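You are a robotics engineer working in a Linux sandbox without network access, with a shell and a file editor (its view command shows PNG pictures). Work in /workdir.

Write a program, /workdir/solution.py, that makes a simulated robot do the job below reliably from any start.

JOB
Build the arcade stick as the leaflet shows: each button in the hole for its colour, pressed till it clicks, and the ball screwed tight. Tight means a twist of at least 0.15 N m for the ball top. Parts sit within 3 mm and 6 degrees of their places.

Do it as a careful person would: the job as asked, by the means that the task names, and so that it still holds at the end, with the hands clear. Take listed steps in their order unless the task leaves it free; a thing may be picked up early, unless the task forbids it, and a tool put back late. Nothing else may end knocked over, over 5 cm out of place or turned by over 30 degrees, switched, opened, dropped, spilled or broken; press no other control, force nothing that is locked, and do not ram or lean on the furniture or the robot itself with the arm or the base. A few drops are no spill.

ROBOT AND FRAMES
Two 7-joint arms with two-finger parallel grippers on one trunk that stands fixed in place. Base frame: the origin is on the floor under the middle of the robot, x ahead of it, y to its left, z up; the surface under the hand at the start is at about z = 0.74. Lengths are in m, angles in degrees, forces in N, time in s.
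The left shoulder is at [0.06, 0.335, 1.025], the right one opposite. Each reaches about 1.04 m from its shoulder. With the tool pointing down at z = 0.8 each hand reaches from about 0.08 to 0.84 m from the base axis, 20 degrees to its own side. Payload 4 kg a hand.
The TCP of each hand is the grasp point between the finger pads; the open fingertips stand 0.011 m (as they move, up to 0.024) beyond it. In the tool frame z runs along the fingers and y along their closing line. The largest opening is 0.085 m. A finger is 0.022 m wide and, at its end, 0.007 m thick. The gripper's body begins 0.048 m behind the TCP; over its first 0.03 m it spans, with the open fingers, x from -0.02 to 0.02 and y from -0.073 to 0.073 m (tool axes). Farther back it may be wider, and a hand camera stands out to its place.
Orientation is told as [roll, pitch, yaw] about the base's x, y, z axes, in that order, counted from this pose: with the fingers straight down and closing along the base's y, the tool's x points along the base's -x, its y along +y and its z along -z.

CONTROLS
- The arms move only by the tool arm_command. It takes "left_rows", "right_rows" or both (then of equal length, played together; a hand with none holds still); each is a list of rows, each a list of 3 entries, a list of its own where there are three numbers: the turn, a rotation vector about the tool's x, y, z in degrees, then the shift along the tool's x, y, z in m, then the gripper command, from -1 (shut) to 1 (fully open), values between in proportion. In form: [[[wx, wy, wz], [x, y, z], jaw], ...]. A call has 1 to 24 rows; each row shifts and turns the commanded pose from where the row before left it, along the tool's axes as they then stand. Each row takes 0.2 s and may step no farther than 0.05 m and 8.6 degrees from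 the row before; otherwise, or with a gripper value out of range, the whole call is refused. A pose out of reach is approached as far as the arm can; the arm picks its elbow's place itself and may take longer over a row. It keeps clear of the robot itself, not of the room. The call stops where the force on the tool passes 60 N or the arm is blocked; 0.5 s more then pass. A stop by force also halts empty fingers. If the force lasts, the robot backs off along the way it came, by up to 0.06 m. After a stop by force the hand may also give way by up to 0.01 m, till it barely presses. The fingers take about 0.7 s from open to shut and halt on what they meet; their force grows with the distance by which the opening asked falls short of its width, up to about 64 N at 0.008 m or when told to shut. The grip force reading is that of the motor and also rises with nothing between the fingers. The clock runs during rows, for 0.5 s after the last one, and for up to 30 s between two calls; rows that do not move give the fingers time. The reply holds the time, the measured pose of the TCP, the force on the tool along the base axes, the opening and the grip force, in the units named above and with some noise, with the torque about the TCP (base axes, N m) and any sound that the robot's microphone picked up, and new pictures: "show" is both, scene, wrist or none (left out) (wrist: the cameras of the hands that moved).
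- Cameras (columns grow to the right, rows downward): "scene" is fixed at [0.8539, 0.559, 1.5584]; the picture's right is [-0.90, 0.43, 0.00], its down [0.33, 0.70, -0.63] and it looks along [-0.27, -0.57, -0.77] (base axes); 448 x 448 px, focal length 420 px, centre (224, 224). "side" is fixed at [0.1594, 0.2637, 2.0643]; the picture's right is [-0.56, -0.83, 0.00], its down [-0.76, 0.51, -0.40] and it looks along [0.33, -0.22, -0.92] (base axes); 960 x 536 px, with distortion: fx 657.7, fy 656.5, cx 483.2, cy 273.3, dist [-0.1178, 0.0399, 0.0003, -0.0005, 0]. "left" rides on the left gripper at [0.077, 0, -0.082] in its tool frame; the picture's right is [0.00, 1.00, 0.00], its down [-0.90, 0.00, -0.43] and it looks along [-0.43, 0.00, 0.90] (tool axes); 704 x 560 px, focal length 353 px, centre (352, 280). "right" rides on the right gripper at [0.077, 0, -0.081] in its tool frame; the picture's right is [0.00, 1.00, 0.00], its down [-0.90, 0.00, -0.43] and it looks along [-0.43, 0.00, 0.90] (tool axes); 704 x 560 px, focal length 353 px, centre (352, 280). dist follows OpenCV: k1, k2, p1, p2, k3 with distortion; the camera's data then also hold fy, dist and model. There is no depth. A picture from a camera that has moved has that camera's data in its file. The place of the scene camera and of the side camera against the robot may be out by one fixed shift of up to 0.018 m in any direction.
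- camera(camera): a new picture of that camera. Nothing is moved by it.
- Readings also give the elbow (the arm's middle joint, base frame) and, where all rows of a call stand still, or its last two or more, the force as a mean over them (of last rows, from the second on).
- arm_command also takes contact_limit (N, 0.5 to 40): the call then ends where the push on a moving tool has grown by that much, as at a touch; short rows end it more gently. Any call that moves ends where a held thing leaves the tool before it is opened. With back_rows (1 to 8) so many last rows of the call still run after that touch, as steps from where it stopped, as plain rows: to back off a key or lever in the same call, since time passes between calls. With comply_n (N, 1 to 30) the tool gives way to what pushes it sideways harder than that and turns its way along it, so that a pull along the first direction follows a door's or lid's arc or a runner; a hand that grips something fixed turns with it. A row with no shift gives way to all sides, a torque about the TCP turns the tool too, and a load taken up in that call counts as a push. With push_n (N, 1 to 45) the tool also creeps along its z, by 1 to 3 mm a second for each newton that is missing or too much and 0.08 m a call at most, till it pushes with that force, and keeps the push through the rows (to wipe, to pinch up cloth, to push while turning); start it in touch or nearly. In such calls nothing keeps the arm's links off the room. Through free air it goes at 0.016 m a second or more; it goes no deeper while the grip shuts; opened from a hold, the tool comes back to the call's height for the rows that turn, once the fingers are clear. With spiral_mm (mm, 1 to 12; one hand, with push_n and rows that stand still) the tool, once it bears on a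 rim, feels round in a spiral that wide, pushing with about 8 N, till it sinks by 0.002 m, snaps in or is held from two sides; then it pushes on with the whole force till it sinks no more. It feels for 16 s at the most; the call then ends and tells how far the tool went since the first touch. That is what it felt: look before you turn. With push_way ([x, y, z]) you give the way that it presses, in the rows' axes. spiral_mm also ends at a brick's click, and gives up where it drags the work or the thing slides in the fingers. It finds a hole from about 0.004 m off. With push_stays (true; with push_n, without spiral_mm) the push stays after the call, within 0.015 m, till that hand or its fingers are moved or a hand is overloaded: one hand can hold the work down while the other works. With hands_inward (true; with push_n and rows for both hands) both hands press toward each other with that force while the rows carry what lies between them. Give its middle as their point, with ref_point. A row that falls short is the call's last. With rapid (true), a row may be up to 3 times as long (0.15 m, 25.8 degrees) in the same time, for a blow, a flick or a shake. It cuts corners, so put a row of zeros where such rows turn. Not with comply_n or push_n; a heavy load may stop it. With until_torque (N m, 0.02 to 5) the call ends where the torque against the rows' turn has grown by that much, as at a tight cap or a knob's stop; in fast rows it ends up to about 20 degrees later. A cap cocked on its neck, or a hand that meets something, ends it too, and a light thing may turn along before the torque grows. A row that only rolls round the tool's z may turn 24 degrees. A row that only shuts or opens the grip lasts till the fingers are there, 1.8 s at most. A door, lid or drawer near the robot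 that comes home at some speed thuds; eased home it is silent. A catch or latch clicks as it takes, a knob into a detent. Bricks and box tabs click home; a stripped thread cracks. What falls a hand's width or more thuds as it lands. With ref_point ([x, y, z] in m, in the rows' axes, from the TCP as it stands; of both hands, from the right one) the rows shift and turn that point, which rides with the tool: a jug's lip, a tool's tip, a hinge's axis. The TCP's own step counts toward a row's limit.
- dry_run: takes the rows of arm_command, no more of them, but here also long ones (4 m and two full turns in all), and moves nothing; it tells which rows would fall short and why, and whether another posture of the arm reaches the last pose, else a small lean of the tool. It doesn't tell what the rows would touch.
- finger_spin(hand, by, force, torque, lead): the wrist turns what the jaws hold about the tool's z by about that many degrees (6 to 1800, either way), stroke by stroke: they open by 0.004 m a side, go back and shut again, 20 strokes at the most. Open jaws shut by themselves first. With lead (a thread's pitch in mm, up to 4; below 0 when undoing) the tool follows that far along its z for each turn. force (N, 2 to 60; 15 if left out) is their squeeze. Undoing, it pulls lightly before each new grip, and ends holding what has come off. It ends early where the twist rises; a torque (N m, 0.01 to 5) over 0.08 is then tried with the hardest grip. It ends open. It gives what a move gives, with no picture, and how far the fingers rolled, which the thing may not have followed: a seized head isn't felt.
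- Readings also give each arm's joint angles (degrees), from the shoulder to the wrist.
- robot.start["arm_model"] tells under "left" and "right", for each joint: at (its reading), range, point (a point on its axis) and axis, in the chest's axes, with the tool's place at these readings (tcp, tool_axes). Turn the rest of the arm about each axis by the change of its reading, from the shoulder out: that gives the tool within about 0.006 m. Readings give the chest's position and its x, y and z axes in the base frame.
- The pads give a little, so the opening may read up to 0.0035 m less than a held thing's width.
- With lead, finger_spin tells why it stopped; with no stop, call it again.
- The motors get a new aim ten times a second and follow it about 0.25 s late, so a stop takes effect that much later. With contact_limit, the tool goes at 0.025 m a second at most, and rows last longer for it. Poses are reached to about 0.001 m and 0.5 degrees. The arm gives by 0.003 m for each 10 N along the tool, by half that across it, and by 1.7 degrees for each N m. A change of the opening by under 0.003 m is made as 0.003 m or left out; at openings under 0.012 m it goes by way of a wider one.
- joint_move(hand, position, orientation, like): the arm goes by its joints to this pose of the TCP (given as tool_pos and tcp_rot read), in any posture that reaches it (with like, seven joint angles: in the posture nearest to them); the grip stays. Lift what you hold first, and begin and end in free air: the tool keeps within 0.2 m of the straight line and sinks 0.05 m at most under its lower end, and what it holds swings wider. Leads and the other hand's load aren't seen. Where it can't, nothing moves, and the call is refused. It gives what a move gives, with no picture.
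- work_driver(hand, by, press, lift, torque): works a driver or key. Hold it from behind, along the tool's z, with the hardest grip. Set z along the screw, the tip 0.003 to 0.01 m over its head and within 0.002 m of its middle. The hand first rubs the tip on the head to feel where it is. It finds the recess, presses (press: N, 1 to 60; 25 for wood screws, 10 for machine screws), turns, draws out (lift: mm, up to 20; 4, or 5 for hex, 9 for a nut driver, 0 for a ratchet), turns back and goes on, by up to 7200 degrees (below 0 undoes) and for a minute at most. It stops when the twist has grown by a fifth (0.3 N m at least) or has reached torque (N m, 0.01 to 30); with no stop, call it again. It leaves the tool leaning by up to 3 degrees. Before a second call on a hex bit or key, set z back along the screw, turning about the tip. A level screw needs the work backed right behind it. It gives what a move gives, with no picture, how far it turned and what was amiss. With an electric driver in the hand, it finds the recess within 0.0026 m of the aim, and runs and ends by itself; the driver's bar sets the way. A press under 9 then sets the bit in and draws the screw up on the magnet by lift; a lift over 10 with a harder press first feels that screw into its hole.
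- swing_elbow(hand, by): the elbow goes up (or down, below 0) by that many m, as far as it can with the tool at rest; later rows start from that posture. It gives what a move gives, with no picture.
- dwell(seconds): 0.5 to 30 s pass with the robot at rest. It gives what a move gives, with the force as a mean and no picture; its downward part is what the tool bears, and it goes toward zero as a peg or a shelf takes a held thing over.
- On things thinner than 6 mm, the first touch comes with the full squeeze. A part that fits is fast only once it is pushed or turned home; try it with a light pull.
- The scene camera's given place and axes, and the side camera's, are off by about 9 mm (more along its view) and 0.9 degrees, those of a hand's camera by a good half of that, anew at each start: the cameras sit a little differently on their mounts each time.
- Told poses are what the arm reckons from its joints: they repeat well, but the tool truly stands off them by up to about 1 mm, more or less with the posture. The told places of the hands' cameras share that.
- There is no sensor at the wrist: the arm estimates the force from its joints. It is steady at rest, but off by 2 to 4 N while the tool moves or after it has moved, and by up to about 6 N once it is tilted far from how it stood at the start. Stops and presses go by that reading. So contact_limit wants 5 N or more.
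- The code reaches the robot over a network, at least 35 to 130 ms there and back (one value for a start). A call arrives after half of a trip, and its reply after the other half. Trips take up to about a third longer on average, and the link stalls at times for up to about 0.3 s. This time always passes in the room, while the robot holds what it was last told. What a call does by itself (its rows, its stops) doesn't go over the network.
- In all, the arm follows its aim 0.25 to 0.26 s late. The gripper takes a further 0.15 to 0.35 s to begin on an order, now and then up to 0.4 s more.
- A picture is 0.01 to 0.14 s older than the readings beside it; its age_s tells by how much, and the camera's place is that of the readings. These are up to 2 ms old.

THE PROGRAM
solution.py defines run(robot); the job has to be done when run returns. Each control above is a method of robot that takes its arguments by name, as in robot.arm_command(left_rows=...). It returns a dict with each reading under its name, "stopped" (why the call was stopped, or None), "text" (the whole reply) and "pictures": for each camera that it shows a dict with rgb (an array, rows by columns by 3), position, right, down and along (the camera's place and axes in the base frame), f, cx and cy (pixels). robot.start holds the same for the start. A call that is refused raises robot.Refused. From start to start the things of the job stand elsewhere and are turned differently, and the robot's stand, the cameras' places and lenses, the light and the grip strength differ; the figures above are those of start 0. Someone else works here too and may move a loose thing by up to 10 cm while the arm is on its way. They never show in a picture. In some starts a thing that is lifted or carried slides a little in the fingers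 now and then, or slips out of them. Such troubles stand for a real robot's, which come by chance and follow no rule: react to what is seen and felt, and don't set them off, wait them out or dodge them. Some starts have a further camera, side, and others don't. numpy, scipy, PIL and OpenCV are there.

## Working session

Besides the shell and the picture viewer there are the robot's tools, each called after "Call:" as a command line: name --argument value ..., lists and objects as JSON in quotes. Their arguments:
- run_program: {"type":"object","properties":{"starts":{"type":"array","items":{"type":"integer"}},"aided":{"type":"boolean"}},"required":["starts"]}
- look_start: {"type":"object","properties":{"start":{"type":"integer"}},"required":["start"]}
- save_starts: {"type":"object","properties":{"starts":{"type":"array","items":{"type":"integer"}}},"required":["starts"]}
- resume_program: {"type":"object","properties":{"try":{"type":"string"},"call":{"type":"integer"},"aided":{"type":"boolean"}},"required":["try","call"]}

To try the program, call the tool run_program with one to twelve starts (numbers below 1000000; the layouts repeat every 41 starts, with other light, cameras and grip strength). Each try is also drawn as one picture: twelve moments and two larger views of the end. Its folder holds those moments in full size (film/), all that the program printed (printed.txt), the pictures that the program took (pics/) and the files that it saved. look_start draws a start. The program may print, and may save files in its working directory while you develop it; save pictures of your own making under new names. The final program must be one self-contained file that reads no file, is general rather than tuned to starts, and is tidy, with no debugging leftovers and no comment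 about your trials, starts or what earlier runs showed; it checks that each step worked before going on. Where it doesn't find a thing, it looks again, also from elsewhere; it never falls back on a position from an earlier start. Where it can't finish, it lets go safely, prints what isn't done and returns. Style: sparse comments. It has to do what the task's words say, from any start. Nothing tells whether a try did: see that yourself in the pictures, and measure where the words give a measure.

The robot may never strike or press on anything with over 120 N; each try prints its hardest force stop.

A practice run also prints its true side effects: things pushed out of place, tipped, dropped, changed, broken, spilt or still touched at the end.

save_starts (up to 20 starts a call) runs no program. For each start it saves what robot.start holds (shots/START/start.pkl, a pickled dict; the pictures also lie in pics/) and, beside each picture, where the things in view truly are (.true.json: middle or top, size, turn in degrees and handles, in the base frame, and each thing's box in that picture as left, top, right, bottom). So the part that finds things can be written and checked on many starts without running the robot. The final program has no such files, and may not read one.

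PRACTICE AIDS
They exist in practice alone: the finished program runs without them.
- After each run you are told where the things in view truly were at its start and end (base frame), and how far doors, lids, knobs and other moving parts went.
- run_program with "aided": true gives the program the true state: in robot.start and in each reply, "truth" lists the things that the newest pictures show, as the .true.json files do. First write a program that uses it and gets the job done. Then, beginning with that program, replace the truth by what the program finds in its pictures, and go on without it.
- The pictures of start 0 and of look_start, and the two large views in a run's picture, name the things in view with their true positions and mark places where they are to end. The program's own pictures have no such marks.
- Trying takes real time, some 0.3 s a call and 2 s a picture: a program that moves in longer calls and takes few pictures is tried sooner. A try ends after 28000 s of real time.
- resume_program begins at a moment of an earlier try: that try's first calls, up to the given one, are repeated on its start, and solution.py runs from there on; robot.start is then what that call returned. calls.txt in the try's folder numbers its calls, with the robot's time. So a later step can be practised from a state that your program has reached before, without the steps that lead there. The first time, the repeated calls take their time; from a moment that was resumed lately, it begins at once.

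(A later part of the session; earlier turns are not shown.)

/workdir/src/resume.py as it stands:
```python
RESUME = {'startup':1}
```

```bash
cd /workdir; cat src/c_arm.py
```

```text
class Arm:
    """One arm with its gripper and camera. Poses are those of the fingers as the camera sees them."""

    def __init__(self, robot, name):
        self.robot, self.name = robot, name
        self.side = 1 if name == 'left' else -1
        self.shoulder = np.array([0.06, 0.335 * self.side, 1.025])
        self.mount, self.offset = np.zeros(6), Pose(np.zeros(3), np.eye(3))
        self.reply, self.sounds = robot.start, []
        self.opening, self.drawn_in = OPEN, False
        self.aim = self.pose

    def reading(self, what):
        return self.reply[f'{self.name}_{what}']

    @property
    def pose(self):
        R = Rotation.from_euler('xyz', self.reading('tcp_rot'), degrees=True).as_matrix() @ DOWNWARD
        return Pose(np.array(self.reading('tool_pos')), R).then(self.offset)

    @property
    def width(self):
        return self.reading('width')

    @property
    def force(self):
        return np.array(self.reading('wrist_force'))

    def call(self, control, **arguments):
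        try:
            self.reply = control(**arguments)
        except self.robot.Refused as refusal:
            self.aim = self.pose
            raise Trouble(f'a call was refused: {refusal}')
        self.sounds += re.findall(r'heard:([^\n]*)', self.reply['text'])
        dev_reply(self)  #DEV

    def heard(self, sound):
        return any(sound in text for text in self.sounds)

    def bearing(self, point):
        return heading(point - self.shoulder)

    def yaws(self, point):
        """Yaws that keep the last joint within its range; the first has the camera on the robot's side."""
        return self.bearing(point) + self.side * np.arange(20, 171, 5)

    def stretch(self, pose):
        return norm(pose.at((0, 0, -WRIST)) - self.shoulder)

    def reaches(self, pose):
        """The wrist is within reach and off the wall, the hand off the parked one, and it hardly leans inward."""
        return (0.3 < self.stretch(pose) < REACH
                and self.side * pose.at((0, 0, -WRIST))[1] < max(0.38, self.side * pose.p[1] + 0.01)
                and norm((pose.at((0.05, 0, 0)) - PARKS[-self.side])[:2]) > 0.18
                and pose.R[:, 2] @ attitude(self.bearing(pose.p))[:, 0] > -0.35)

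    def rows_to(self, pose, step):
        """Rows count in tenths of a millimetre and hundredths of a degree; each makes up for the one before."""
        start, end = (each.then(self.offset.inverse()) for each in (self.aim, pose))
        spin = start.toward(end)[3:]
        n = max(1, math.ceil(norm(end.p - start.p) / step), math.ceil(math.degrees(norm(spin)) / 8.3))
        at, rows = start, []
        for share in np.arange(1, n + 1) / n:
            gap = at.toward(Pose(start.p + share * (end.p - start.p), start.R @ turn(share * spin)))
            shift, degrees = gap[:3].round(4), np.degrees(gap[3:]).round(2)
            at = at.nudged(np.concatenate([shift, np.radians(degrees)]))
            rows.append([degrees.tolist(), shift.tolist(), 2 * self.opening / OPEN - 1])
        self.aim = at.then(self.offset)
        return rows

    def turns_to(self, R):
        spin = Rotation.from_matrix(self.aim.R.T @ R).as_rotvec()
        n = max(1, math.ceil(math.degrees(norm(spin)) / 8))
        return [self.aim.R @ turn(spin * k / n) for k in range(1, n + 1)]

    def attempt(self, *poses, step=0.04, **options):
        """Goes through the poses; tells whether nothing stopped the arm."""
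        rows = [row for pose in poses for row in self.rows_to(pose, step)]
        for k in range(0, len(rows), 24):
            self.call(self.robot.arm_command, **{f'{self.name}_rows': rows[k:k + 24]}, **options)
            if self.reply['stopped']:
                self.aim = self.pose
                return False
        return True

    def lower(self, pose, step, limit, back=UP):
        """Goes straight down to the pose; tells whether it got there without a touch."""
        free = self.attempt(pose, step=step, contact_limit=limit)
        if not free:
            self.aim = pose.shifted(back * (self.pose.p[2] - pose.p[2]))
        return free

    def feel_down(self, force, spiral):
        """Pushes down and feels round for the way in."""
        rest = self.force
        self.attempt(self.aim, self.aim, push_n=force, spiral_mm=spiral, push_way=(-UP @ self.aim.R).tolist())
        if norm((self.force - rest)[:2]) > 6:
            self.attempt(*[self.aim] * 6, comply_n=3)
        self.aim = self.pose

    def move(self, *poses, step=0.04):
        """Goes through free air."""
        for way in (poses, poses[-1:]):
            if not self.attempt(*way, step=step):
                raise Trouble(f'the {self.name} arm was stopped: {self.reply["stopped"]}')
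            if norm(self.pose.p - self.aim.p) < 0.006:
                return
            self.aim = self.pose
        raise Trouble(f'the {self.name} arm fell short')

    def rise(self, height, back=UP):
        """Straight up till the TCP is this high, and drawn in where that is out of reach."""
        if self.aim.p[2] < height - 0.002:
            way = [self.aim.shifted(back * min(0.03, height - self.aim.p[2]))]
            top = self.aim.shifted(back * (height - self.aim.p[2]))
            while self.stretch(top) > REACH:
                top = top.shifted(0.003 * unit((self.shoulder - top.p) * (1, 1, 0)))
            self.move(*way, top, step=0.025)

    def draw_in(self):
        """Swings the whole arm about its shoulder, from where it starts to well off the wall."""
        inward = 20 if self.side * self.reading('elbow')[1] > 0.41 else 5
        R = attitude(-self.side * max(0, inward + self.side * self.bearing(self.aim.p)))
        self.drawn_in = True
        self.move(Pose(self.shoulder + R @ (self.aim.p - self.shoulder), R @ self.aim.R))

    def tuck_elbow(self):
        """Keeps the elbow over the line from shoulder to wrist, away from what hangs on the wall."""
        outward = self.side * unit(np.cross(UP, self.pose.at((0, 0, -WRIST)) - self.shoulder))
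        for _ in range(3):
            if (self.reading('elbow') - self.shoulder) @ outward > 0.045:
                self.call(self.robot.swing_elbow, hand=self.name, by=0.15)

    def unwind(self):
        """Goes by the joints to the usual posture, if a joint has wound the other way round."""
        joints = self.reading('joint angles')
        if joints[1] < 0 or abs(joints[2]) > 90 or abs(joints[4]) > 110 or joints[6] < -60:
            self.rise(CARRY_Z + 0.09)
            self.call(self.robot.joint_move, hand=self.name, position=[0.48, 0.3 * self.side, 1.0],
                      orientation=[0, 0, 25 * self.side], like=POSTURE)
            self.aim = self.pose

    def travel(self, pose):
        """Goes there over everything, by way of a stop for the elbow where the arm ends up folded."""
        if not self.drawn_in:
            self.draw_in()
        self.rise(min(CARRY_Z, pose.p[2]))
        self.tuck_elbow()
        self.unwind()
        start, end = ((self.side * heading(-each.R[:, 0]) + 90) % 360 for each in (self.aim, pose))
        if abs(end - start) > 150:
            self.move(Pose(np.array([0.5, 0.25 * self.side, 0.95]), attitude(90 * self.side) @ DOWNWARD))
            self.tuck_elbow()
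        if norm((pose.p - self.shoulder)[:2]) < 0.47:
            self.move(self.aim.nudged(0.6 * self.aim.toward(pose)))
            self.tuck_elbow()
        self.move(pose)

    def trim(self):
        """Takes a share of the gap between aim and reading as an error of the reckoned aim."""
        self.aim = self.aim.nudged(0.3 * self.aim.toward(self.pose))

    def grip(self, opening):
        self.opening = min(max(opening, 0.0), OPEN)
        self.attempt(self.aim)

    def close_on(self, width, squeeze, tries):
        """Squeezes a thing of this width; one that lies askew turns and narrows. Gives the width to expect."""
        for _ in range(tries - 1):
            self.grip(width - squeeze)
            if self.width > width - 0.003:
                return width
            width = self.width
        self.grip(width - squeeze)
        return width

    def look(self, tag=''):
        self.attempt(self.aim, self.aim)
        self.trim()
        reply = self.robot.camera(camera=self.name)
        dev_look(self, reply['pictures'][self.name], tag, reply.get('truth'))  #DEV
        return View(reply['pictures'][self.name], self.pose, self.width, self.mount)

    def vantage(self, point, height, twist, aside=0.01):
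        """A pose from which the camera sees the point, leaning only as far as the reach needs."""
        bearing = self.bearing(point)
        for tilt in range(0, 50, 5):
            R = attitude(bearing, tilt) @ attitude(self.side * twist) @ DOWNWARD
            pose = Pose(point - R @ (-aside, 0, max(height, (CARRY_Z + 0.015 - point[2]) / -R[2, 2])), R)
            if self.stretch(pose) < REACH:
                break
        return pose

    def park(self):
        self.travel(Pose(np.array(PARKS[self.side]), attitude(40 * self.side) @ DOWNWARD))


def gripper_points(width):
    """Points on what may touch first: pads, backings, linkages, the body and the camera."""
    finger = [grid(np.linspace(*xs, 5), np.linspace(*ys, 3), zs[1] - np.array([0, 0.007, 0.015]))
              for xs, ys, zs in finger_boxes(width)[:2]]
    tip = tip_reach(width)
    finger += [grid((-0.014, 0, 0.014), [width / 2 + 0.022], [tip - 0.036]),
               grid((-0.02, 0, 0.02), (0.045, 0.07), [tip - 0.06]),
               grid((-0.04, 0.04), (0.01, 0.04), (-0.08, -0.12)),
               grid((0.06, 0.08, 0.1), (0.008, 0.03, 0.05), [-0.07])]
    finger = np.vstack(finger)
    return np.vstack([finger, finger * (1, -1, 1)])


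def gaps(points, parts, case):
    """Sideways and upward distance of each point from the case and from each cylinder of the parts."""
    sideways = [(abs(case.local(points)[:, :2]) - CASE_HALF).max(1)]
    upward = [points[:, 2] - case.p[2]]
    for kind, pose in parts:
        apart = np.linalg.norm(points[:, :2] - pose.p[:2], axis=1)
        for radius, _, top in kind.stack[:, :3]:
            sideways.append(apart - radius)
            upward.append(points[:, 2] - pose.p[2] - top)
    return np.array(sideways), np.array(upward)


def gripping(point, yaw, tilt, width, bite):
    """The tool's pose that has the point between its pads, toward their lower corner."""
    R = attitude(yaw, tilt) @ DOWNWARD
    return Pose(point - R @ (0.01 * math.sin(math.radians(tilt)), 0, tip_reach(width) - bite), R)


def pivot(start, end, height):
    """The point at this height about which the tool has turned."""
    shift, R = end.then(start.inverse())
    return np.append(np.linalg.solve(np.eye(2) - R[:2, :2], shift[:2] + R[:2, 2] * height), height)


def at_carry_height(pose):
    return pose.shifted(UP * (CARRY_Z - pose.p[2]))
```

```bash
cd /workdir; echo 'RESUME = None' > src/resume.py; ./build.sh final; awk 'length>120' solution.py | wc -l; grep -n -i "dev\b\|dev_\|truth\|pickle\|open(" solution.py; python -m pyflakes solution.py 2>&1 | head; cp -r src tmp/src_039; cp solution.py tmp/solution_039.py; cat src/a_core.py
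```

```text
1376 solution.py
0
python3.13: No module named pyflakes
"""Builds the arcade stick: buttons as the leaflet shows, then sleeve, dust washer and ball."""
import copy
import math
import re
from collections import namedtuple
from functools import cached_property
from itertools import chain

import cv2
import numpy as np
from scipy.ndimage import gaussian_filter1d, map_coordinates
from scipy.spatial.transform import Rotation

UP = np.array([0.0, 0.0, 1.0])
DOWNWARD = np.diag([-1.0, 1.0, -1.0])
TABLE_Z = 0.74
TRAY_Z = TABLE_Z + 0.004
PANEL_Z = TABLE_Z + 0.055
CARRY_Z = PANEL_Z + 0.088
OPEN = 0.085
SPARE = 0.008
SQUEEZE = 0.006
WRIST = 0.3095
REACH = 0.722
PARKS = {1: (0.42, 0.46, 1.0), -1: (0.42, -0.36, 1.0)}
POSTURE = [-20, 15, -15, 100, 5, 68, 145]

# The panel in its own frame. Holes: far row, near row, MENU, START.
HOLES = np.array([(-4, 4, 0), (29, 18, 0), (65, 18, 0), (101, 12, 0), (-8, -35, 0), (25, -21, 0),
                  (61, -21, 0), (97, -27, 0), (-118, 74, 0), (-78, 74, 0)]) / 1000
HOLE_RADII = [0.015] * 8 + [0.012] * 2
SHAFT = np.array([-0.088, -0.012, 0.0])
SHAFT_HEIGHT = 0.036
CASE_HALF = np.array([0.15, 0.105])
BAND = np.array([(-142.3, -58.25, 0), (-23.07, -77.53, 0), (34, -65.83, 0), (142.3, -77.6, 0)]) / 1000
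PLATE = np.array([(-142.3, -55, 0), (-142.3, 97.4, 0), (142.3, 97.4, 0), (142.3, -74, 0)]) / 1000


class Kind:
    """A round part, in mm from its foot: a stack of cylinders (radius, bottom, top, rounding below
    and above), lines on it (radius, height, kind of edge), the height at which it is gripped and
    how far the fingertips reach past that. Its own frame starts at the grip. Its foot ends at the
    seat's height over the panel and may be let go once it is under the caught height. Leans are
    the angles at which it can rest on a flat top."""

    def __init__(self, name, stack, lines=(), grip=0, bite=0, seat=0, caught=0, leans=(0,)):
        self.name, self.leans = name, leans
        self.foot, self.bite, self.seat, self.caught = np.array([grip, bite, seat, caught]) / 1000
        self.stack = (np.array(stack) - (0, grip, grip, 0, 0)) / 1000
        self.lines = [(radius / 1000, (height - grip) / 1000, edge) for radius, height, edge in lines]
        self.width, self.top = 2 * self.stack[:, 0].max(), self.stack[-1, 2]

    @cached_property
    def rims(self):
        return np.vstack([radius * ring(16) + z * UP for radius, *ends in self.stack[:, :3] for z in ends])

    def depth(self, R):
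        """How far its lowest point lies under the grip point when it is turned so."""
        return self.foot if self is BALL else -(self.rims @ R[2]).min()


STEP, DARK_LINE, ORANGE_LINE, ANY_EDGE = range(4)
BUTTON = dict(grip=19.5, bite=5, seat=-17.4, caught=-2.5, leans=(0, 83, 131, 180))
BIG = Kind('button', ((14.6, 0, 17.4, 2.5, 0), (16.35, 17.4, 21.5, 0, 1.5), (12.25, 21.5, 26.3, 0, 1.4)),
           [(12.6, 21.4, DARK_LINE), (13.1, 0, ANY_EDGE)], **BUTTON)
SMALL = Kind('small button', ((11.65, 0, 17.4, 2.5, 0), (13.4, 17.4, 21.5, 0, 1.5), (9.25, 21.5, 26.3, 0, 1.4)),
             [(9.6, 21.4, DARK_LINE), (10.1, 0, ANY_EDGE)], **BUTTON)
SLEEVE = Kind('sleeve', ((6.2, 0, 27.2, 0, 0.5),), [(5.4, 27.2, ANY_EDGE)], grip=19, bite=7, caught=20, leans=(0, 90))
WASHER = Kind('dust washer', ((18.85, 0, 2.2, 0, 0),), [(6.8, 1, ANY_EDGE)], grip=1, bite=4, caught=20)
BALL = Kind('ball top', ((17.15, -1.65, 32.65, 17.15, 17.15),), grip=15.5, bite=6, seat=27, caught=33.5)
POST = Kind('shaft', ((4.5, 0, 1000 * SHAFT_HEIGHT, 0, 0),))
BUTTONS = (BIG, SMALL)

HUES = {'red': (-15, 12), 'orange': (14, 33), 'yellow': (35, 75), 'green': (95, 175), 'blue': (195, 245)}


class Trouble(Exception):
    """A step did not work this time."""


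def unit(v):
    return v / np.linalg.norm(v, axis=-1, keepdims=True)


def norm(v):
    return float(np.linalg.norm(v))


def ring(n):
    a = np.arange(n) * 2 * math.pi / n
    return np.column_stack([np.cos(a), np.sin(a), np.zeros(n)])


def grid(*axes):
    return np.stack(np.meshgrid(*axes, indexing='ij'), -1).reshape(-1, len(axes))


def turn(vector):
    return Rotation.from_rotvec(vector).as_matrix()


def attitude(yaw, tilt=0.0):
    """Turned by yaw, with the lower end leaning that way by tilt (degrees)."""
    return Rotation.from_euler('yz', [-tilt, yaw], degrees=True).as_matrix()


def heading(v):
    return math.degrees(math.atan2(v[1], v[0]))


def lean(axis):
    return math.degrees(math.acos(np.clip(axis[2], -1, 1)))


class Pose(namedtuple('Pose', 'p R')):
    def at(self, X):
        return self.p + np.asarray(X) @ self.R.T

    def local(self, X):
        return (np.asarray(X) - self.p) @ self.R

    def then(self, other):
        return Pose(self.at(other.p), self.R @ other.R)

    def inverse(self):
        return Pose(-self.p @ self.R, self.R.T)

    def nudged(self, x):
        return self.then(Pose(x[:3], turn(x[3:6])))

    def toward(self, other):
        """The nudge that leads to the other pose."""
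        return np.concatenate([self.local(other.p), Rotation.from_matrix(self.R.T @ other.R).as_rotvec()])

    def shifted(self, v):
        return Pose(self.p + v, self.R)


def upright(pose):
    return pose.R[2, 2] > 0.98


def solve(residuals, x, sigma, scale):
    """Robust least squares over pixel residuals, with a prior of x around zero."""
    for _ in range(4):
        r = residuals(x)
        J = np.column_stack([residuals(x + e) - r for e in np.eye(len(x)) * 1e-6]) / 1e-6
        weighted = J.T / (1 + (r / scale) ** 2)
        x = x - np.linalg.solve(weighted @ J + np.diag(sigma ** -2), weighted @ r + x * sigma ** -2)
    return x


def spread(millimetres, degrees):
    return np.concatenate([np.array(millimetres) / 1000, np.radians(degrees)])


def tip_reach(width):
    """How far the fingertips stand beyond the TCP at this opening."""
    s = width / 0.1142 - 0.099
    return 0.011 + 0.0571 * (math.sqrt(1 - s * s) - 0.764)


def finger_boxes(width):
    """Pad, backing and linkage of the finger at +y, as ranges along the tool's axes."""
    y, z = width / 2, tip_reach(width)
    return (((-0.011, 0.011), (y, y + 0.0075), (z - 0.038, z)),
            ((-0.008, 0.008), (y + 0.007, y + 0.0155), (z - 0.04, z - 0.006)),
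            ((-0.014, 0.02), (y, 0.075), (-0.05, z - 0.036)))
```

```bash
cd /workdir; cat src/e_job.py
```

```text
Step = namedtuple('Step', 'kind colour hole hand')
STEPS = ([Step(SMALL, 'white', 8, 'left'), Step(SMALL, 'orange', 9, 'left')]
         + [Step(BIG, colour, hole, 'right') for hole, colour in
            enumerate(('blue', 'yellow', 'green', 'red', 'green', 'red', 'blue', 'yellow'))]
         + [Step(SLEEVE, 'black', None, 'left'), Step(WASHER, 'black', None, 'left'), Step(BALL, 'red', None, 'left')])

# Where a hand looks, ahead and out to its own side: for its tray, and over the whole table.
TRAY_LOOKOUTS = ((0.63, 0.28), (0.6, 0.19), (0.62, 0.4), (0.75, 0.3))
TABLE_LOOKOUTS = ((0.72, 0.22), (0.5, 0.35), (0.42, 0.2), (0.45, -0.08), (0.7, -0.08))

# The way in, from where the part is last looked at: its foot's height over the panel and its offset ahead
# (mm), and its tilt. The washer fits the loose sleeve closely, so its near side is hooked over the rim first.
INTO_HOLE = ((8, 0, 0), (5, 0, 0), (3, 0, 0), (1.2, 0, 0))
ONTO_SHAFT = ((44, 0, 0), (41, 0, 0), (39, 0, 0), (37.2, 0, 0))
OVER_SLEEVE = ((44, -1, 15), (33, -1, 15), (30, -2.4, 15), (27.4, -2.4, 15), (27.4, 0.6, 15), (26, 0.5, 9),
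               (25, 0.3, 4), (23.5, 0, 0))
APPROACHES = {BIG: INTO_HOLE, SMALL: INTO_HOLE, SLEEVE: ONTO_SHAFT, WASHER: OVER_SLEEVE, BALL: ONTO_SHAFT}
RETRY_SHIFTS = np.array([(0, 0, 0), (-0.7, 0, 0), (0.7, 0, 0), (-0.2, 0.8, 0), (-0.2, -0.8, 0), (-1.3, 0, 0)]) / 1000


def named(step):
    return f'{step.colour} {step.kind.name}' + (f' in hole {step.hole + 1}' if step.hole is not None else '')


def among(point, places):
    return any(norm(point[:2] - place[:2]) < 0.015 for place in places)


class Job:
    def __init__(self, robot):
        self.arms = {name: Arm(robot, name) for name in ('left', 'right')}
        self.arm = self.arms['right']
        self.case = None
        self.done, self.before = [], {}
        self.held = self.grasp = None
        self.begin_step()

    def begin_step(self):
        self.placed = self.fallen = self.overhung = False
        self.last_place, self.decoys, self.failed, self.spots = None, [], [], {}

    def seat(self, step, above=0.0):
        place = SHAFT if step.hole is None else HOLES[step.hole]
        return self.case.at(place) + UP * (step.kind.seat + step.kind.foot + above)

    def fitted(self):
        """The shaft, then the parts that are in place."""
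        return [(POST, Pose(self.case.at(SHAFT), np.eye(3)))] + [
            (step.kind, Pose(self.seat(step), np.eye(3))) for step in self.done]

    def filled(self):
        return [step.hole for step in self.done]

    # The case

    def take_up(self, hand):
        if self.arm.name != hand:
            self.arm.park()
            self.arm = self.arms[hand]
        if self.case is None:
            self.find_case()
        if not self.arm.mount.any():
            self.calibrate()
        if hand not in self.before:
            self.before[hand] = list(self.overviews())

    def find_case(self):
        arm = self.arm
        for x, y in ((0.65, 0.05), (0.62, -0.05), (0.62, 0.15), (0.75, 0.05), (0.52, 0.05)):
            arm.travel(arm.vantage(np.array([x, y, PANEL_Z]), 0.25, 35))
            view = arm.look('case')
            case, share = fit_case(view, search_case(view), self.filled(), view.hidden())
            note('case', case.p, heading(case.R[:, 0]), share)  #DEV
            if share > 0.55:
                self.case = levelled(case)
                return
        raise Trouble('the case was not found')

    def calibrate(self):
        arm, views = self.arm, []
        arm.opening = OPEN
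        for x, y, height, twist in ((0, 0.05, 0.2, 20), (-0.05, 0, 0.14, 75), (0, 0, 0.15, 135), (0, -0.05, 0.13, 25)):
            arm.travel(arm.vantage(self.case.p + (x, y, 0), height, twist))
            views.append(arm.look('calib'))
        mount, case, share = calibrate(views, levelled(self.case), self.filled(), self.fitted())
        if share < 0.75:
            self.case = None
            raise Trouble('the panel could not be measured')
        offset = Pose(finger_offset(views), np.eye(3))
        arm.mount, arm.offset, arm.aim, self.case = mount, offset, arm.aim.then(offset), case
        note('calib', case.p, heading(case.R[:, 0]), share, mount[:3] * 1000, np.degrees(mount[3:]), offset.p * 1000, DEV['fingers'])  #DEV

    def track_case(self, view, part):
        case, share = fit_case(view, self.case, self.filled(), view.hidden(self.fitted() + [part]))
        note('  track', (case.p - self.case.p) * 1000, share)  #DEV
        if share < 0.5:
            self.case = None
            raise Trouble('the case is not where it was')
        self.case = case

    # Finding parts

    def sight(self, view, point=None):
        """A view with the mask of what hides a loose part, the case too where the part is beside it."""
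        hidden = view.hidden(self.fitted()[1:])
        if point is not None and not over(self.case, point):
            view.cover(hidden, self.case.at(grid(*[(-half, half) for half in CASE_HALF], (TABLE_Z - PANEL_Z, 0))), 1)
        return view, hidden

    def standing_parts(self, view):
        """The parts that stand in the trays, with no two in one place."""
        parts = []
        sought = {step[:2] for step in STEPS[len(self.done):] if step.hand == self.arm.name or self.fallen}
        found = [part for kind, colour in sought for part in spot(*self.sight(view), kind, colour, self.case)]
        for part in sorted(found, key=lambda part: -part.score):
            if all(norm(part.pose.p[:2] - other.pose.p[:2]) > 0.022 for other in parts):
                parts.append(part)
        note('  seen', ' '.join('%s/%s(%.3f,%.3f)%.2f' % (p.kind.name[:3], p.colour[:3], *p.pose.p[:2], p.score) for p in parts))  #DEV
        return parts

    def survey(self, step):
        """Looks over the tray. Gives, picture by picture, the wanted parts' poses, all parts seen and close views."""
        arm = self.arm
        for x, y in TRAY_LOOKOUTS:
            arm.travel(arm.vantage(np.array([x, arm.side * y, TRAY_Z]), 0.19, 20))
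            parts = self.standing_parts(arm.look('survey'))
            wanted = [part.pose for part in parts if part[:2] == step[:2] and not among(part.pose.p, self.decoys)]
            yield wanted, parts, []

    def overviews(self):
        arm = self.arm
        arm.opening = OPEN
        for x, y in TABLE_LOOKOUTS:
            arm.travel(arm.vantage(np.array([x, arm.side * y, TABLE_Z]), 0.28, 20))
            yield arm.look('overview')

    def search(self, step):
        """Like the survey, for a part that may lie in any way: where it was last, then where the table has changed."""
        tried = list(self.decoys)
        if self.last_place is not None and not among(self.last_place, tried):
            yield self.inspect(step, self.last_place)
        for view, before in zip(self.overviews(), self.before[self.arm.name]):
            places = newcomers(*self.sight(view), before, step.colour, self.case)
            note('  fresh', *places, DEV['weights'])  #DEV
            for place in places:
                if not among(place, tried):
                    tried.append(place)
                    yield self.inspect(step, place)

    def inspect(self, step, point):
        arm, sights = self.arm, []
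        for pose in filter(arm.reaches, (arm.vantage(point, 0.13, twist, 0.03) for twist in (20, 90, 160))):
            arm.travel(pose)
            sights.append(self.sight(arm.look('inspect'), point))
        poses = examine(sights, step.kind, step.colour, self.case, point)
        note('  examined', [(p.p.round(4), round(lean(p.R[:, 2])), round(heading(p.R[:, 2]))) for p in poses], max([s for _, s in DEV['fits']], default=0))  #DEV
        if poses or not sights:
            self.last_place = poses[0].p if poses else point
        return poses, self.standing_parts(sights[0][0]) if poses else [], [view for view, _ in sights]

    def bare_spot(self):
        """The place on the table near the robot that shows the fewest edges."""
        arm = self.arm
        arm.travel(arm.vantage(np.array([0.42, 0.25 * arm.side, TABLE_Z]), 0.24, 90))
        view = arm.look('bare')
        edges = np.maximum(view.clutter, view.hidden())
        disc = np.vstack([radius * ring(48) for radius in np.arange(0.002, 0.06, 0.002)])
        spots = [spot for spot in grid((0.38, 0.41, 0.44), arm.side * np.arange(0.1, 0.37, 0.03), [TABLE_Z])
                 if not over(self.case, spot, 0.07)]
        return min(spots, key=lambda spot: edges[view.pixels(view.project(spot + disc))].mean()
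                   + 0.01 * abs(spot[1]))

    def doubts(self, grasp, views):
        """A cost for grasps like those that failed, for fingertips that come down on a rim or a cable,
        and for a hand that does not slant in from the case's side where something is in the way overhead."""
        failures = sum(norm(grasp.tool.toward(tool) * (20, 20, 0, 1, 1, 1)) < 0.4 for tool in self.failed)
        if self.overhung:
            failures += 20 * max(0, 0.45 - grasp.tool.R[:2, 2] @ unit((grasp.part.p - self.case.p)[:2]))
        points = grasp.tool.at(gripper_points(grasp.width + SPARE))
        low = points[points[:, 2] < TRAY_Z + 0.007]
        clutter = np.min([view.clutter_at(low) for view in views], axis=0) if views else []
        return 25 * (failures + max(clutter, default=0))

    def plans(self, step, pose, parts, views):
        arm, kind = self.arm, step.kind
        others = [(part.kind, part.pose) for part in parts if norm(part.pose.p[:2] - pose.p[:2]) > 0.016]
        choices = [grasp._replace(cost=grasp.cost + self.doubts(grasp, views))
                   for grasp in grasps(arm, kind, pose, others + self.fitted(), self.case)]
        if upright(pose):
            ways = placings(arm, kind, self.seat(step), self.fitted(), self.case)
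            return [Plan(grasp.cost + ways[grasp.tilt][0], grasp, ways[grasp.tilt][1], None)
                    for grasp in choices if grasp.tilt in ways]
        if choices and arm not in self.spots:
            self.spots[arm] = self.bare_spot()
        return list(set_downs(arm, kind, choices, self.spots[arm], self.fitted(), self.case)) if choices else []

    def choose(self, step):
        self.arm.opening = OPEN
        looks = [self.survey(step), self.search(step)]
        for poses, parts, views in chain(*reversed(looks) if self.fallen else looks):
            plans = [plan for pose in poses for plan in self.plans(step, pose, parts, views)]
            if plans:
                return min(plans, key=lambda plan: plan.cost)
        self.decoys.clear()
        raise Trouble('it was not found within reach')

    # Handling

    def close_look(self, step, pose):
        """Finds the part again from over it. Gives the sight too, unless the part is hidden in it."""
        view, hidden = sight = self.sight(self.arm.look('pre'), pose.p)
        note('  hidden', float(hidden[view.pixels(view.project(pose.at(step.kind.rims)))].mean()))  #DEV
        if hidden[view.pixels(view.project(pose.at(step.kind.rims)))].mean() > 0.2:
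            return None, pose
        floor, shifts = floor_under(self.case, pose.p), grid(*[np.arange(-16, 17)] * 2)
        shift = shifts[outline_scores(view, step.kind, pose, shifts, floor).argmax()]
        guess = Pose(view.on_level(view.project(pose.p) + shift, pose.p[2]), pose.R)
        seen, score = likeness([sight], step.kind, guess, spread((3, 3, 0.05), (0.05,) * 3), (3, 2), floor)
        note('  near', (seen.p - pose.p) * 1000, score)  #DEV
        if score < 0.75:
            self.decoys.append(pose.p)
            raise Trouble('it is no longer where it was')
        return sight, seen

    def fetch(self, step, grasp):
        arm, kind = self.arm, step.kind
        self.failed.append(grasp.tool)
        arm.opening = grasp.width + SPARE
        back = grasp.tool.R[:, 2] / grasp.tool.R[2, 2] if self.overhung else UP
        arm.travel(grasp.tool.shifted(back * (CARRY_Z - grasp.tool.p[2])))
        far, part = self.close_look(step, grasp.part)
        if not arm.lower(grasp.tool.shifted(part.p - grasp.part.p + back * 0.03), 0.025, 12, back):
            self.overhung = not self.overhung
            arm.rise(CARRY_Z, back)
            raise Trouble('the hand met something')
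        near, part = self.close_look(step, part)
        self.last_place, self.decoys = part.p, []
        if far and near:
            # A glossy ball's outline tells its height worse than the surface under it does.
            sigma = spread((3, 3, 0.1 if kind is BALL else 3), (0.01,) * 3)
            part, _ = fit_part([far, near], kind, part, sigma, (4, 3, 2, 1.5), floor_under(self.case, part.p))
            note('  both', (part.p - grasp.part.p) * 1000, part.p, _)  #DEV
        if abs(part.p[2] - grasp.part.p[2]) > 0.0045:
            self.last_place, self.fallen = part.p, True
            raise Trouble('it does not lie as it seemed to')
        tool = grasp.tool.shifted(part.p - grasp.part.p)
        arm.move(tool.shifted(back * 0.027))
        if not arm.lower(tool, 0.005, 8, back) and arm.pose.p[2] > tool.p[2] + 0.0025:
            arm.rise(CARRY_Z, back)
            raise Trouble('the fingers met something')
        width = arm.close_on(grasp.width, grasp.width if kind is BALL else SQUEEZE, 1 if upright(part) else 5)
        note('  grip', arm.width * 1000, arm.reading('gripper_force'), arm.reading('wrist_force'))  #DEV
        self.held, self.grasp = arm.pose.inverse().then(part), grasp._replace(tool=tool, width=width)
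        if not self.holds_it():
            arm.grip(grasp.width + SPARE)
            self.held = None
        arm.move(arm.aim.shifted(back * 0.024), step=0.008)
        arm.rise(CARRY_Z, back)
        self.check_hold()
        self.failed.pop()
        self.last_place, self.overhung = None, False

    def holds_it(self):
        return abs(self.arm.width - self.grasp.width) < 0.0035

    def check_hold(self):
        if not self.holds_it():
            raise Trouble('it is not between the fingers')

    def put_down(self, tool):
        arm = self.arm
        arm.travel(at_carry_height(tool))
        arm.move(tool.shifted(UP * 0.025), step=0.025)
        arm.lower(tool.shifted(-UP * 0.002), 0.004, 6)
        self.last_place = arm.pose.then(self.held).p
        self.release()

    def release(self):
        self.arm.grip(self.grasp.width + 0.004)
        self.held = None
        self.arm.move(self.arm.aim.shifted(UP * 0.03), step=0.01)

    def let_go(self):
        """After a trouble: puts a held part back, or notes that it has left the fingers."""
        arm = self.arm
        if self.held is not None and self.holds_it():
            self.put_down(self.grasp.tool)
        elif self.held is not None:
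            self.held, self.fallen = None, True
        if arm.width > arm.opening + 0.002:
            arm.grip(arm.width + SPARE)

    def measure_held(self, view, kind, floor=-1.0):
        """Finds the part in the fingers; where it fits badly, it may have slid or turned in them."""
        sights, was = [(view, view.hidden(fingers=False))], view.tool.then(self.held)
        sigma = spread((0.15, 0.3, 2), (0.2, 2 if kind is not BALL else 0.01, 0.01))
        part, score = likeness(sights, kind, was, sigma, (4, 2, 1.5), floor)
        first = score  #DEV
        if score < 1.05:
            turns = [0] if kind is BALL else np.arange(-3, 4) / 8
            nudges = grid([0], [0], np.arange(-0.006, 0.0061, 0.0015), [0], turns, [0])
            guess = max((was.nudged(x) for x in nudges), key=lambda at: outline_scores(view, kind, at, [(0, 0)], floor))
            other, better = likeness(sights, kind, guess, sigma * (3, 1, 1, 1, 2, 1), (6, 4, 2, 1.5), floor)
            if better > score + 0.2:
                part, score = other, better
        change = was.inverse().then(part)  #DEV
        note('  held', change.p * 1000, Rotation.from_matrix(change.R).as_rotvec(degrees=True)[:2], first, score)  #DEV
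        self.held = view.tool.inverse().then(part)
        return part

    def holding(self, step, yaw, foot, ahead=0.0, tilt=0.0):
        """The tool's pose that has the held part over its place, its foot this high over the panel."""
        point = self.seat(step, foot - step.kind.seat) + ahead * attitude(yaw)[:, 0]
        return Pose(point, attitude(yaw, tilt)).then(self.held.inverse())

    def foot_height(self, kind):
        """How high the highest point of the held part's foot is over the panel."""
        foot = self.arm.pose.then(self.held).at(min(kind.stack[0, 0], 0.008) * ring(12) - kind.foot * UP)
        return foot[:, 2].max() - self.case.p[2]

    def sight_in(self, kind):
        view = self.arm.look('low')
        self.check_hold()
        self.track_case(view, (kind, self.measure_held(view, kind)))

    def feed(self, step, yaw, way, shift):
        """Leads the part in and lowers it as far as the fingers have room. The washer is given no push."""
        arm, kind = self.arm, step.kind
        for point in way:
            arm.move(self.holding(step, yaw, *point).shifted(shift), step=0.004)
            if kind is WASHER and arm.pose.p[2] > arm.aim.p[2] + 0.0011:
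                note('  rests at', way.index(point), (arm.pose.p - arm.aim.p) * 1000)  #DEV
                return False
        depth = room(kind, self.holding(step, yaw, way[0][0]), self.fitted(), self.case)
        goal = self.holding(step, yaw, max(way[0][0] - depth, kind.seat + 0.002)).shifted(shift)
        for _ in range(2 if kind in BUTTONS else 1):
            free = arm.lower(goal, 0.003, 7)
            self.check_hold()
            note('  lowered', free, self.foot_height(kind) * 1000, arm.force)  #DEV
            if free or self.foot_height(kind) < kind.caught:
                break
        else:
            if kind is WASHER:
                return False
            arm.feel_down(8, 5 if kind is BALL else 3)
        view = arm.look('in')
        self.check_hold()
        part = self.measure_held(view, kind, self.case.p[2] if kind in BUTTONS else -1.0)
        note('  in', 'lowest', max(way[0][0] - depth, kind.seat + 0.002) * 1000, 'foot', self.foot_height(kind) * 1000, arm.force, (part.p - self.seat(step))[:2] * 1000)  #DEV
        return self.foot_height(kind) < kind.caught and norm((part.p - self.seat(step))[:2]) < 0.003

    def insert(self, step, yaw):
        arm, kind = self.arm, step.kind
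        start, *way = [(foot / 1000, ahead / 1000, tilt) for foot, ahead, tilt in APPROACHES[kind]]
        arm.travel(at_carry_height(self.holding(step, yaw, *start)))
        self.sight_in(kind)
        for shift in RETRY_SHIFTS[:6 if kind is WASHER else 3]:
            arm.move(self.holding(step, yaw, *start), step=0.015)
            self.sight_in(kind)
            if self.feed(step, yaw, way, attitude(yaw) @ shift):
                return
            arm.move(arm.aim.shifted(UP * (start[0] - self.foot_height(kind))), step=0.005)
        raise Trouble('it did not go in')

    def bring(self, step):
        """Takes the part to its place; a fallen one is first stood up."""
        for _ in range(5):
            plan = self.choose(step)
            note('  plan', plan.cost, 'tilt', plan.grasp.tilt, 'yaw', heading(-plan.grasp.tool.R[:, 0]), 'w', plan.grasp.width * 1000, plan.yaw if plan.set_down is None else (plan.set_down.p, round(lean(plan.set_down.R @ plan.grasp.tool.R.T @ plan.grasp.part.R[:, 2])), round(lean(-plan.set_down.R[:, 2]))))  #DEV
            self.fetch(step, plan.grasp)
            self.arm.sounds.clear()
            if plan.set_down is None:
                return self.insert(step, plan.yaw)
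            self.fallen = True
            self.put_down(plan.set_down)
        raise Trouble('it could not be stood up')

    def height_over_seat(self, step):
        """Looks at the part in its place, from other sides if need be; it has to be there."""
        arm, kind = self.arm, step.kind
        for twist in (None, 30, 110):
            if twist or norm(arm.pose.p - self.seat(step)) > 0.1:
                arm.travel(arm.vantage(self.seat(step), 0.1, twist or 70))
            view = arm.look('placed')
            self.track_case(view, (kind, Pose(self.seat(step), np.eye(3))))
            part, score = likeness([(view, view.hidden())], kind, Pose(self.seat(step, 0.001), np.eye(3)),
                                   spread((0.3, 0.3, 3), (3, 3, 0.01)), (8, 4, 2, 1.5), self.case.p[2] + 0.0005)
            height = part.p[2] - self.seat(step)[2]
            note('  placed', (part.p - self.seat(step)) * 1000, lean(part.R[:, 2]), score, arm.sounds)  #DEV
            least, highest = (0.75, 0.0025) if step.colour == 'black' else (1.15, 0.008)
            if score > least and height < highest:
                return height
        self.placed, self.fallen = False, True
        raise Trouble('it is not seen in its place')

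    def press(self, step):
        """Pushes the button down with the shut fingers till it clicks."""
        arm, cap = self.arm, self.seat(step) + UP * step.kind.top
        for tilt in TILTS:
            R = attitude(arm.yaws(cap)[0], tilt) @ DOWNWARD
            tool = Pose(cap - R @ (0.009 if tilt else 0, 0, tip_reach(0)), R)
            if arm.reaches(tool.shifted(UP * 0.045)):
                break
        arm.opening = 0.0
        arm.move(tool.shifted(UP * 0.04))
        self.height_over_seat(step)
        arm.move(tool.shifted(UP * 0.04), tool.shifted(UP * 0.015), step=0.015)
        arm.lower(tool.shifted(-UP * 0.004), 0.003, 6)
        rest = arm.force
        log = []  #DEV
        for _ in range(12):
            push = arm.force - rest
            if arm.heard('snap') or push[2] > 48:
                break
            arm.attempt(arm.aim.shifted(push * (0.0002, 0.0002, 0) - UP * 0.005), step=0.003)
            log.append((arm.force - rest).round().astype(int).tolist() + [round(float(arm.pose.p[2] - tool.p[2]) * 1000, 1)])  #DEV
        note('  press', tilt, log, arm.sounds)  #DEV
        arm.move(tool.shifted(UP * 0.04), step=0.01)
        if not arm.heard('snap') and self.height_over_seat(step) > 0.0005:
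            raise Trouble('it did not click')

    def screw(self, step):
        """Turns the ball about the shaft stroke by stroke; the tool leans only as far as the reach needs."""
        arm, centre = self.arm, self.seat(step, 0.002)
        bearing = arm.bearing(centre)

        def around(turns):
            return [Pose(centre - R @ (0, 0, tip_reach(BALL.width) - 0.008), R) for R in turns]

        for tilt in TILTS:
            half = 52.5 if tilt < 10 else 37.5
            stroke = [attitude(bearing + yaw, tilt) @ attitude(arm.side * (half + 22)) @ DOWNWARD
                      for yaw in np.arange(half, -half - 1, -7.5)]
            if all(arm.reaches(pose) for pose in around(stroke)):
                break
        note('  strokes', len(stroke), tilt)  #DEV
        arm.grip(BALL.width + SPARE)
        if norm(arm.pose.p - centre) > 0.025:
            arm.travel(around(stroke)[0].shifted(UP * 0.04))
        halts = 0
        for _ in range(45):
            arm.move(*around(arm.turns_to(stroke[0])))
            arm.grip(0.0)
            self.check_hold()
            start = arm.pose
            free = arm.attempt(*[pose.shifted(-0.001 * UP) for pose in around(stroke[1:])], until_torque=0.3)
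            self.check_hold()
            turned = abs(heading(arm.pose.then(start.inverse()).R[:, 0]))
            note('  stroke', free, turned, arm.reading('wrist_torque'), arm.force, arm.reading('gripper_force'), (pivot(start, arm.pose, centre[2]) - centre) * 1000, arm.sounds)  #DEV
            if free:
                centre = (centre + pivot(start, arm.pose, centre[2])) / 2
            arm.grip(BALL.width + SPARE)
            # The torque reading is noisy, so only a row of early halts means tight.
            halts = halts + 1 if turned < 32 else 0
            if halts == 5:
                arm.move(arm.aim.shifted(UP * 0.03), step=0.01)
                return
        raise Trouble('it did not come tight')

    def carry_out(self, step):
        note('STEP', named(step), 't', self.arm.reply['clock'], 'call', DEV['calls'], 'look', DEV['looks'] + 1)  #DEV
        DEV['step'] = step  #DEV
        if self.placed:
            self.height_over_seat(step)
        else:
            self.bring(step)
            self.placed, self.held = True, None
            if step.kind is not BALL:
                self.release()
        if step.kind in BUTTONS:
            return self.press(step)
        if step.kind is BALL:
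            self.screw(step)
        if self.height_over_seat(step) > 0.0025:
            raise Trouble('it stands too high')

    def complete(self, step):
        """Tries a step a few times, in the end with the other hand too."""
        self.begin_step()
        other = 'left' if step.hand == 'right' else 'right'
        for hand in [step.hand] * 7 + [other] * 2:
            try:
                self.let_go()
                self.take_up(hand)
                self.carry_out(step)
                self.done.append(step)
                return True
            except Trouble as trouble:
                note('TROUBLE', trouble)  #DEV
                print(f'The {named(step)}: {trouble}.')
        return False

    def finish(self):
        for _ in range(3):
            try:
                self.let_go()
                return self.arm.park()
            except Trouble as trouble:
                print(f'Drawing back: {trouble}.')


def run(robot):
    job = Job(robot)
    dev_resume(job)  #DEV
    for step in STEPS[len(job.done):]:
        if not job.complete(step):
            break
    job.finish()
    for step in STEPS[len(job.done):]:
        print(f'Not done: the {named(step)}.')
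```

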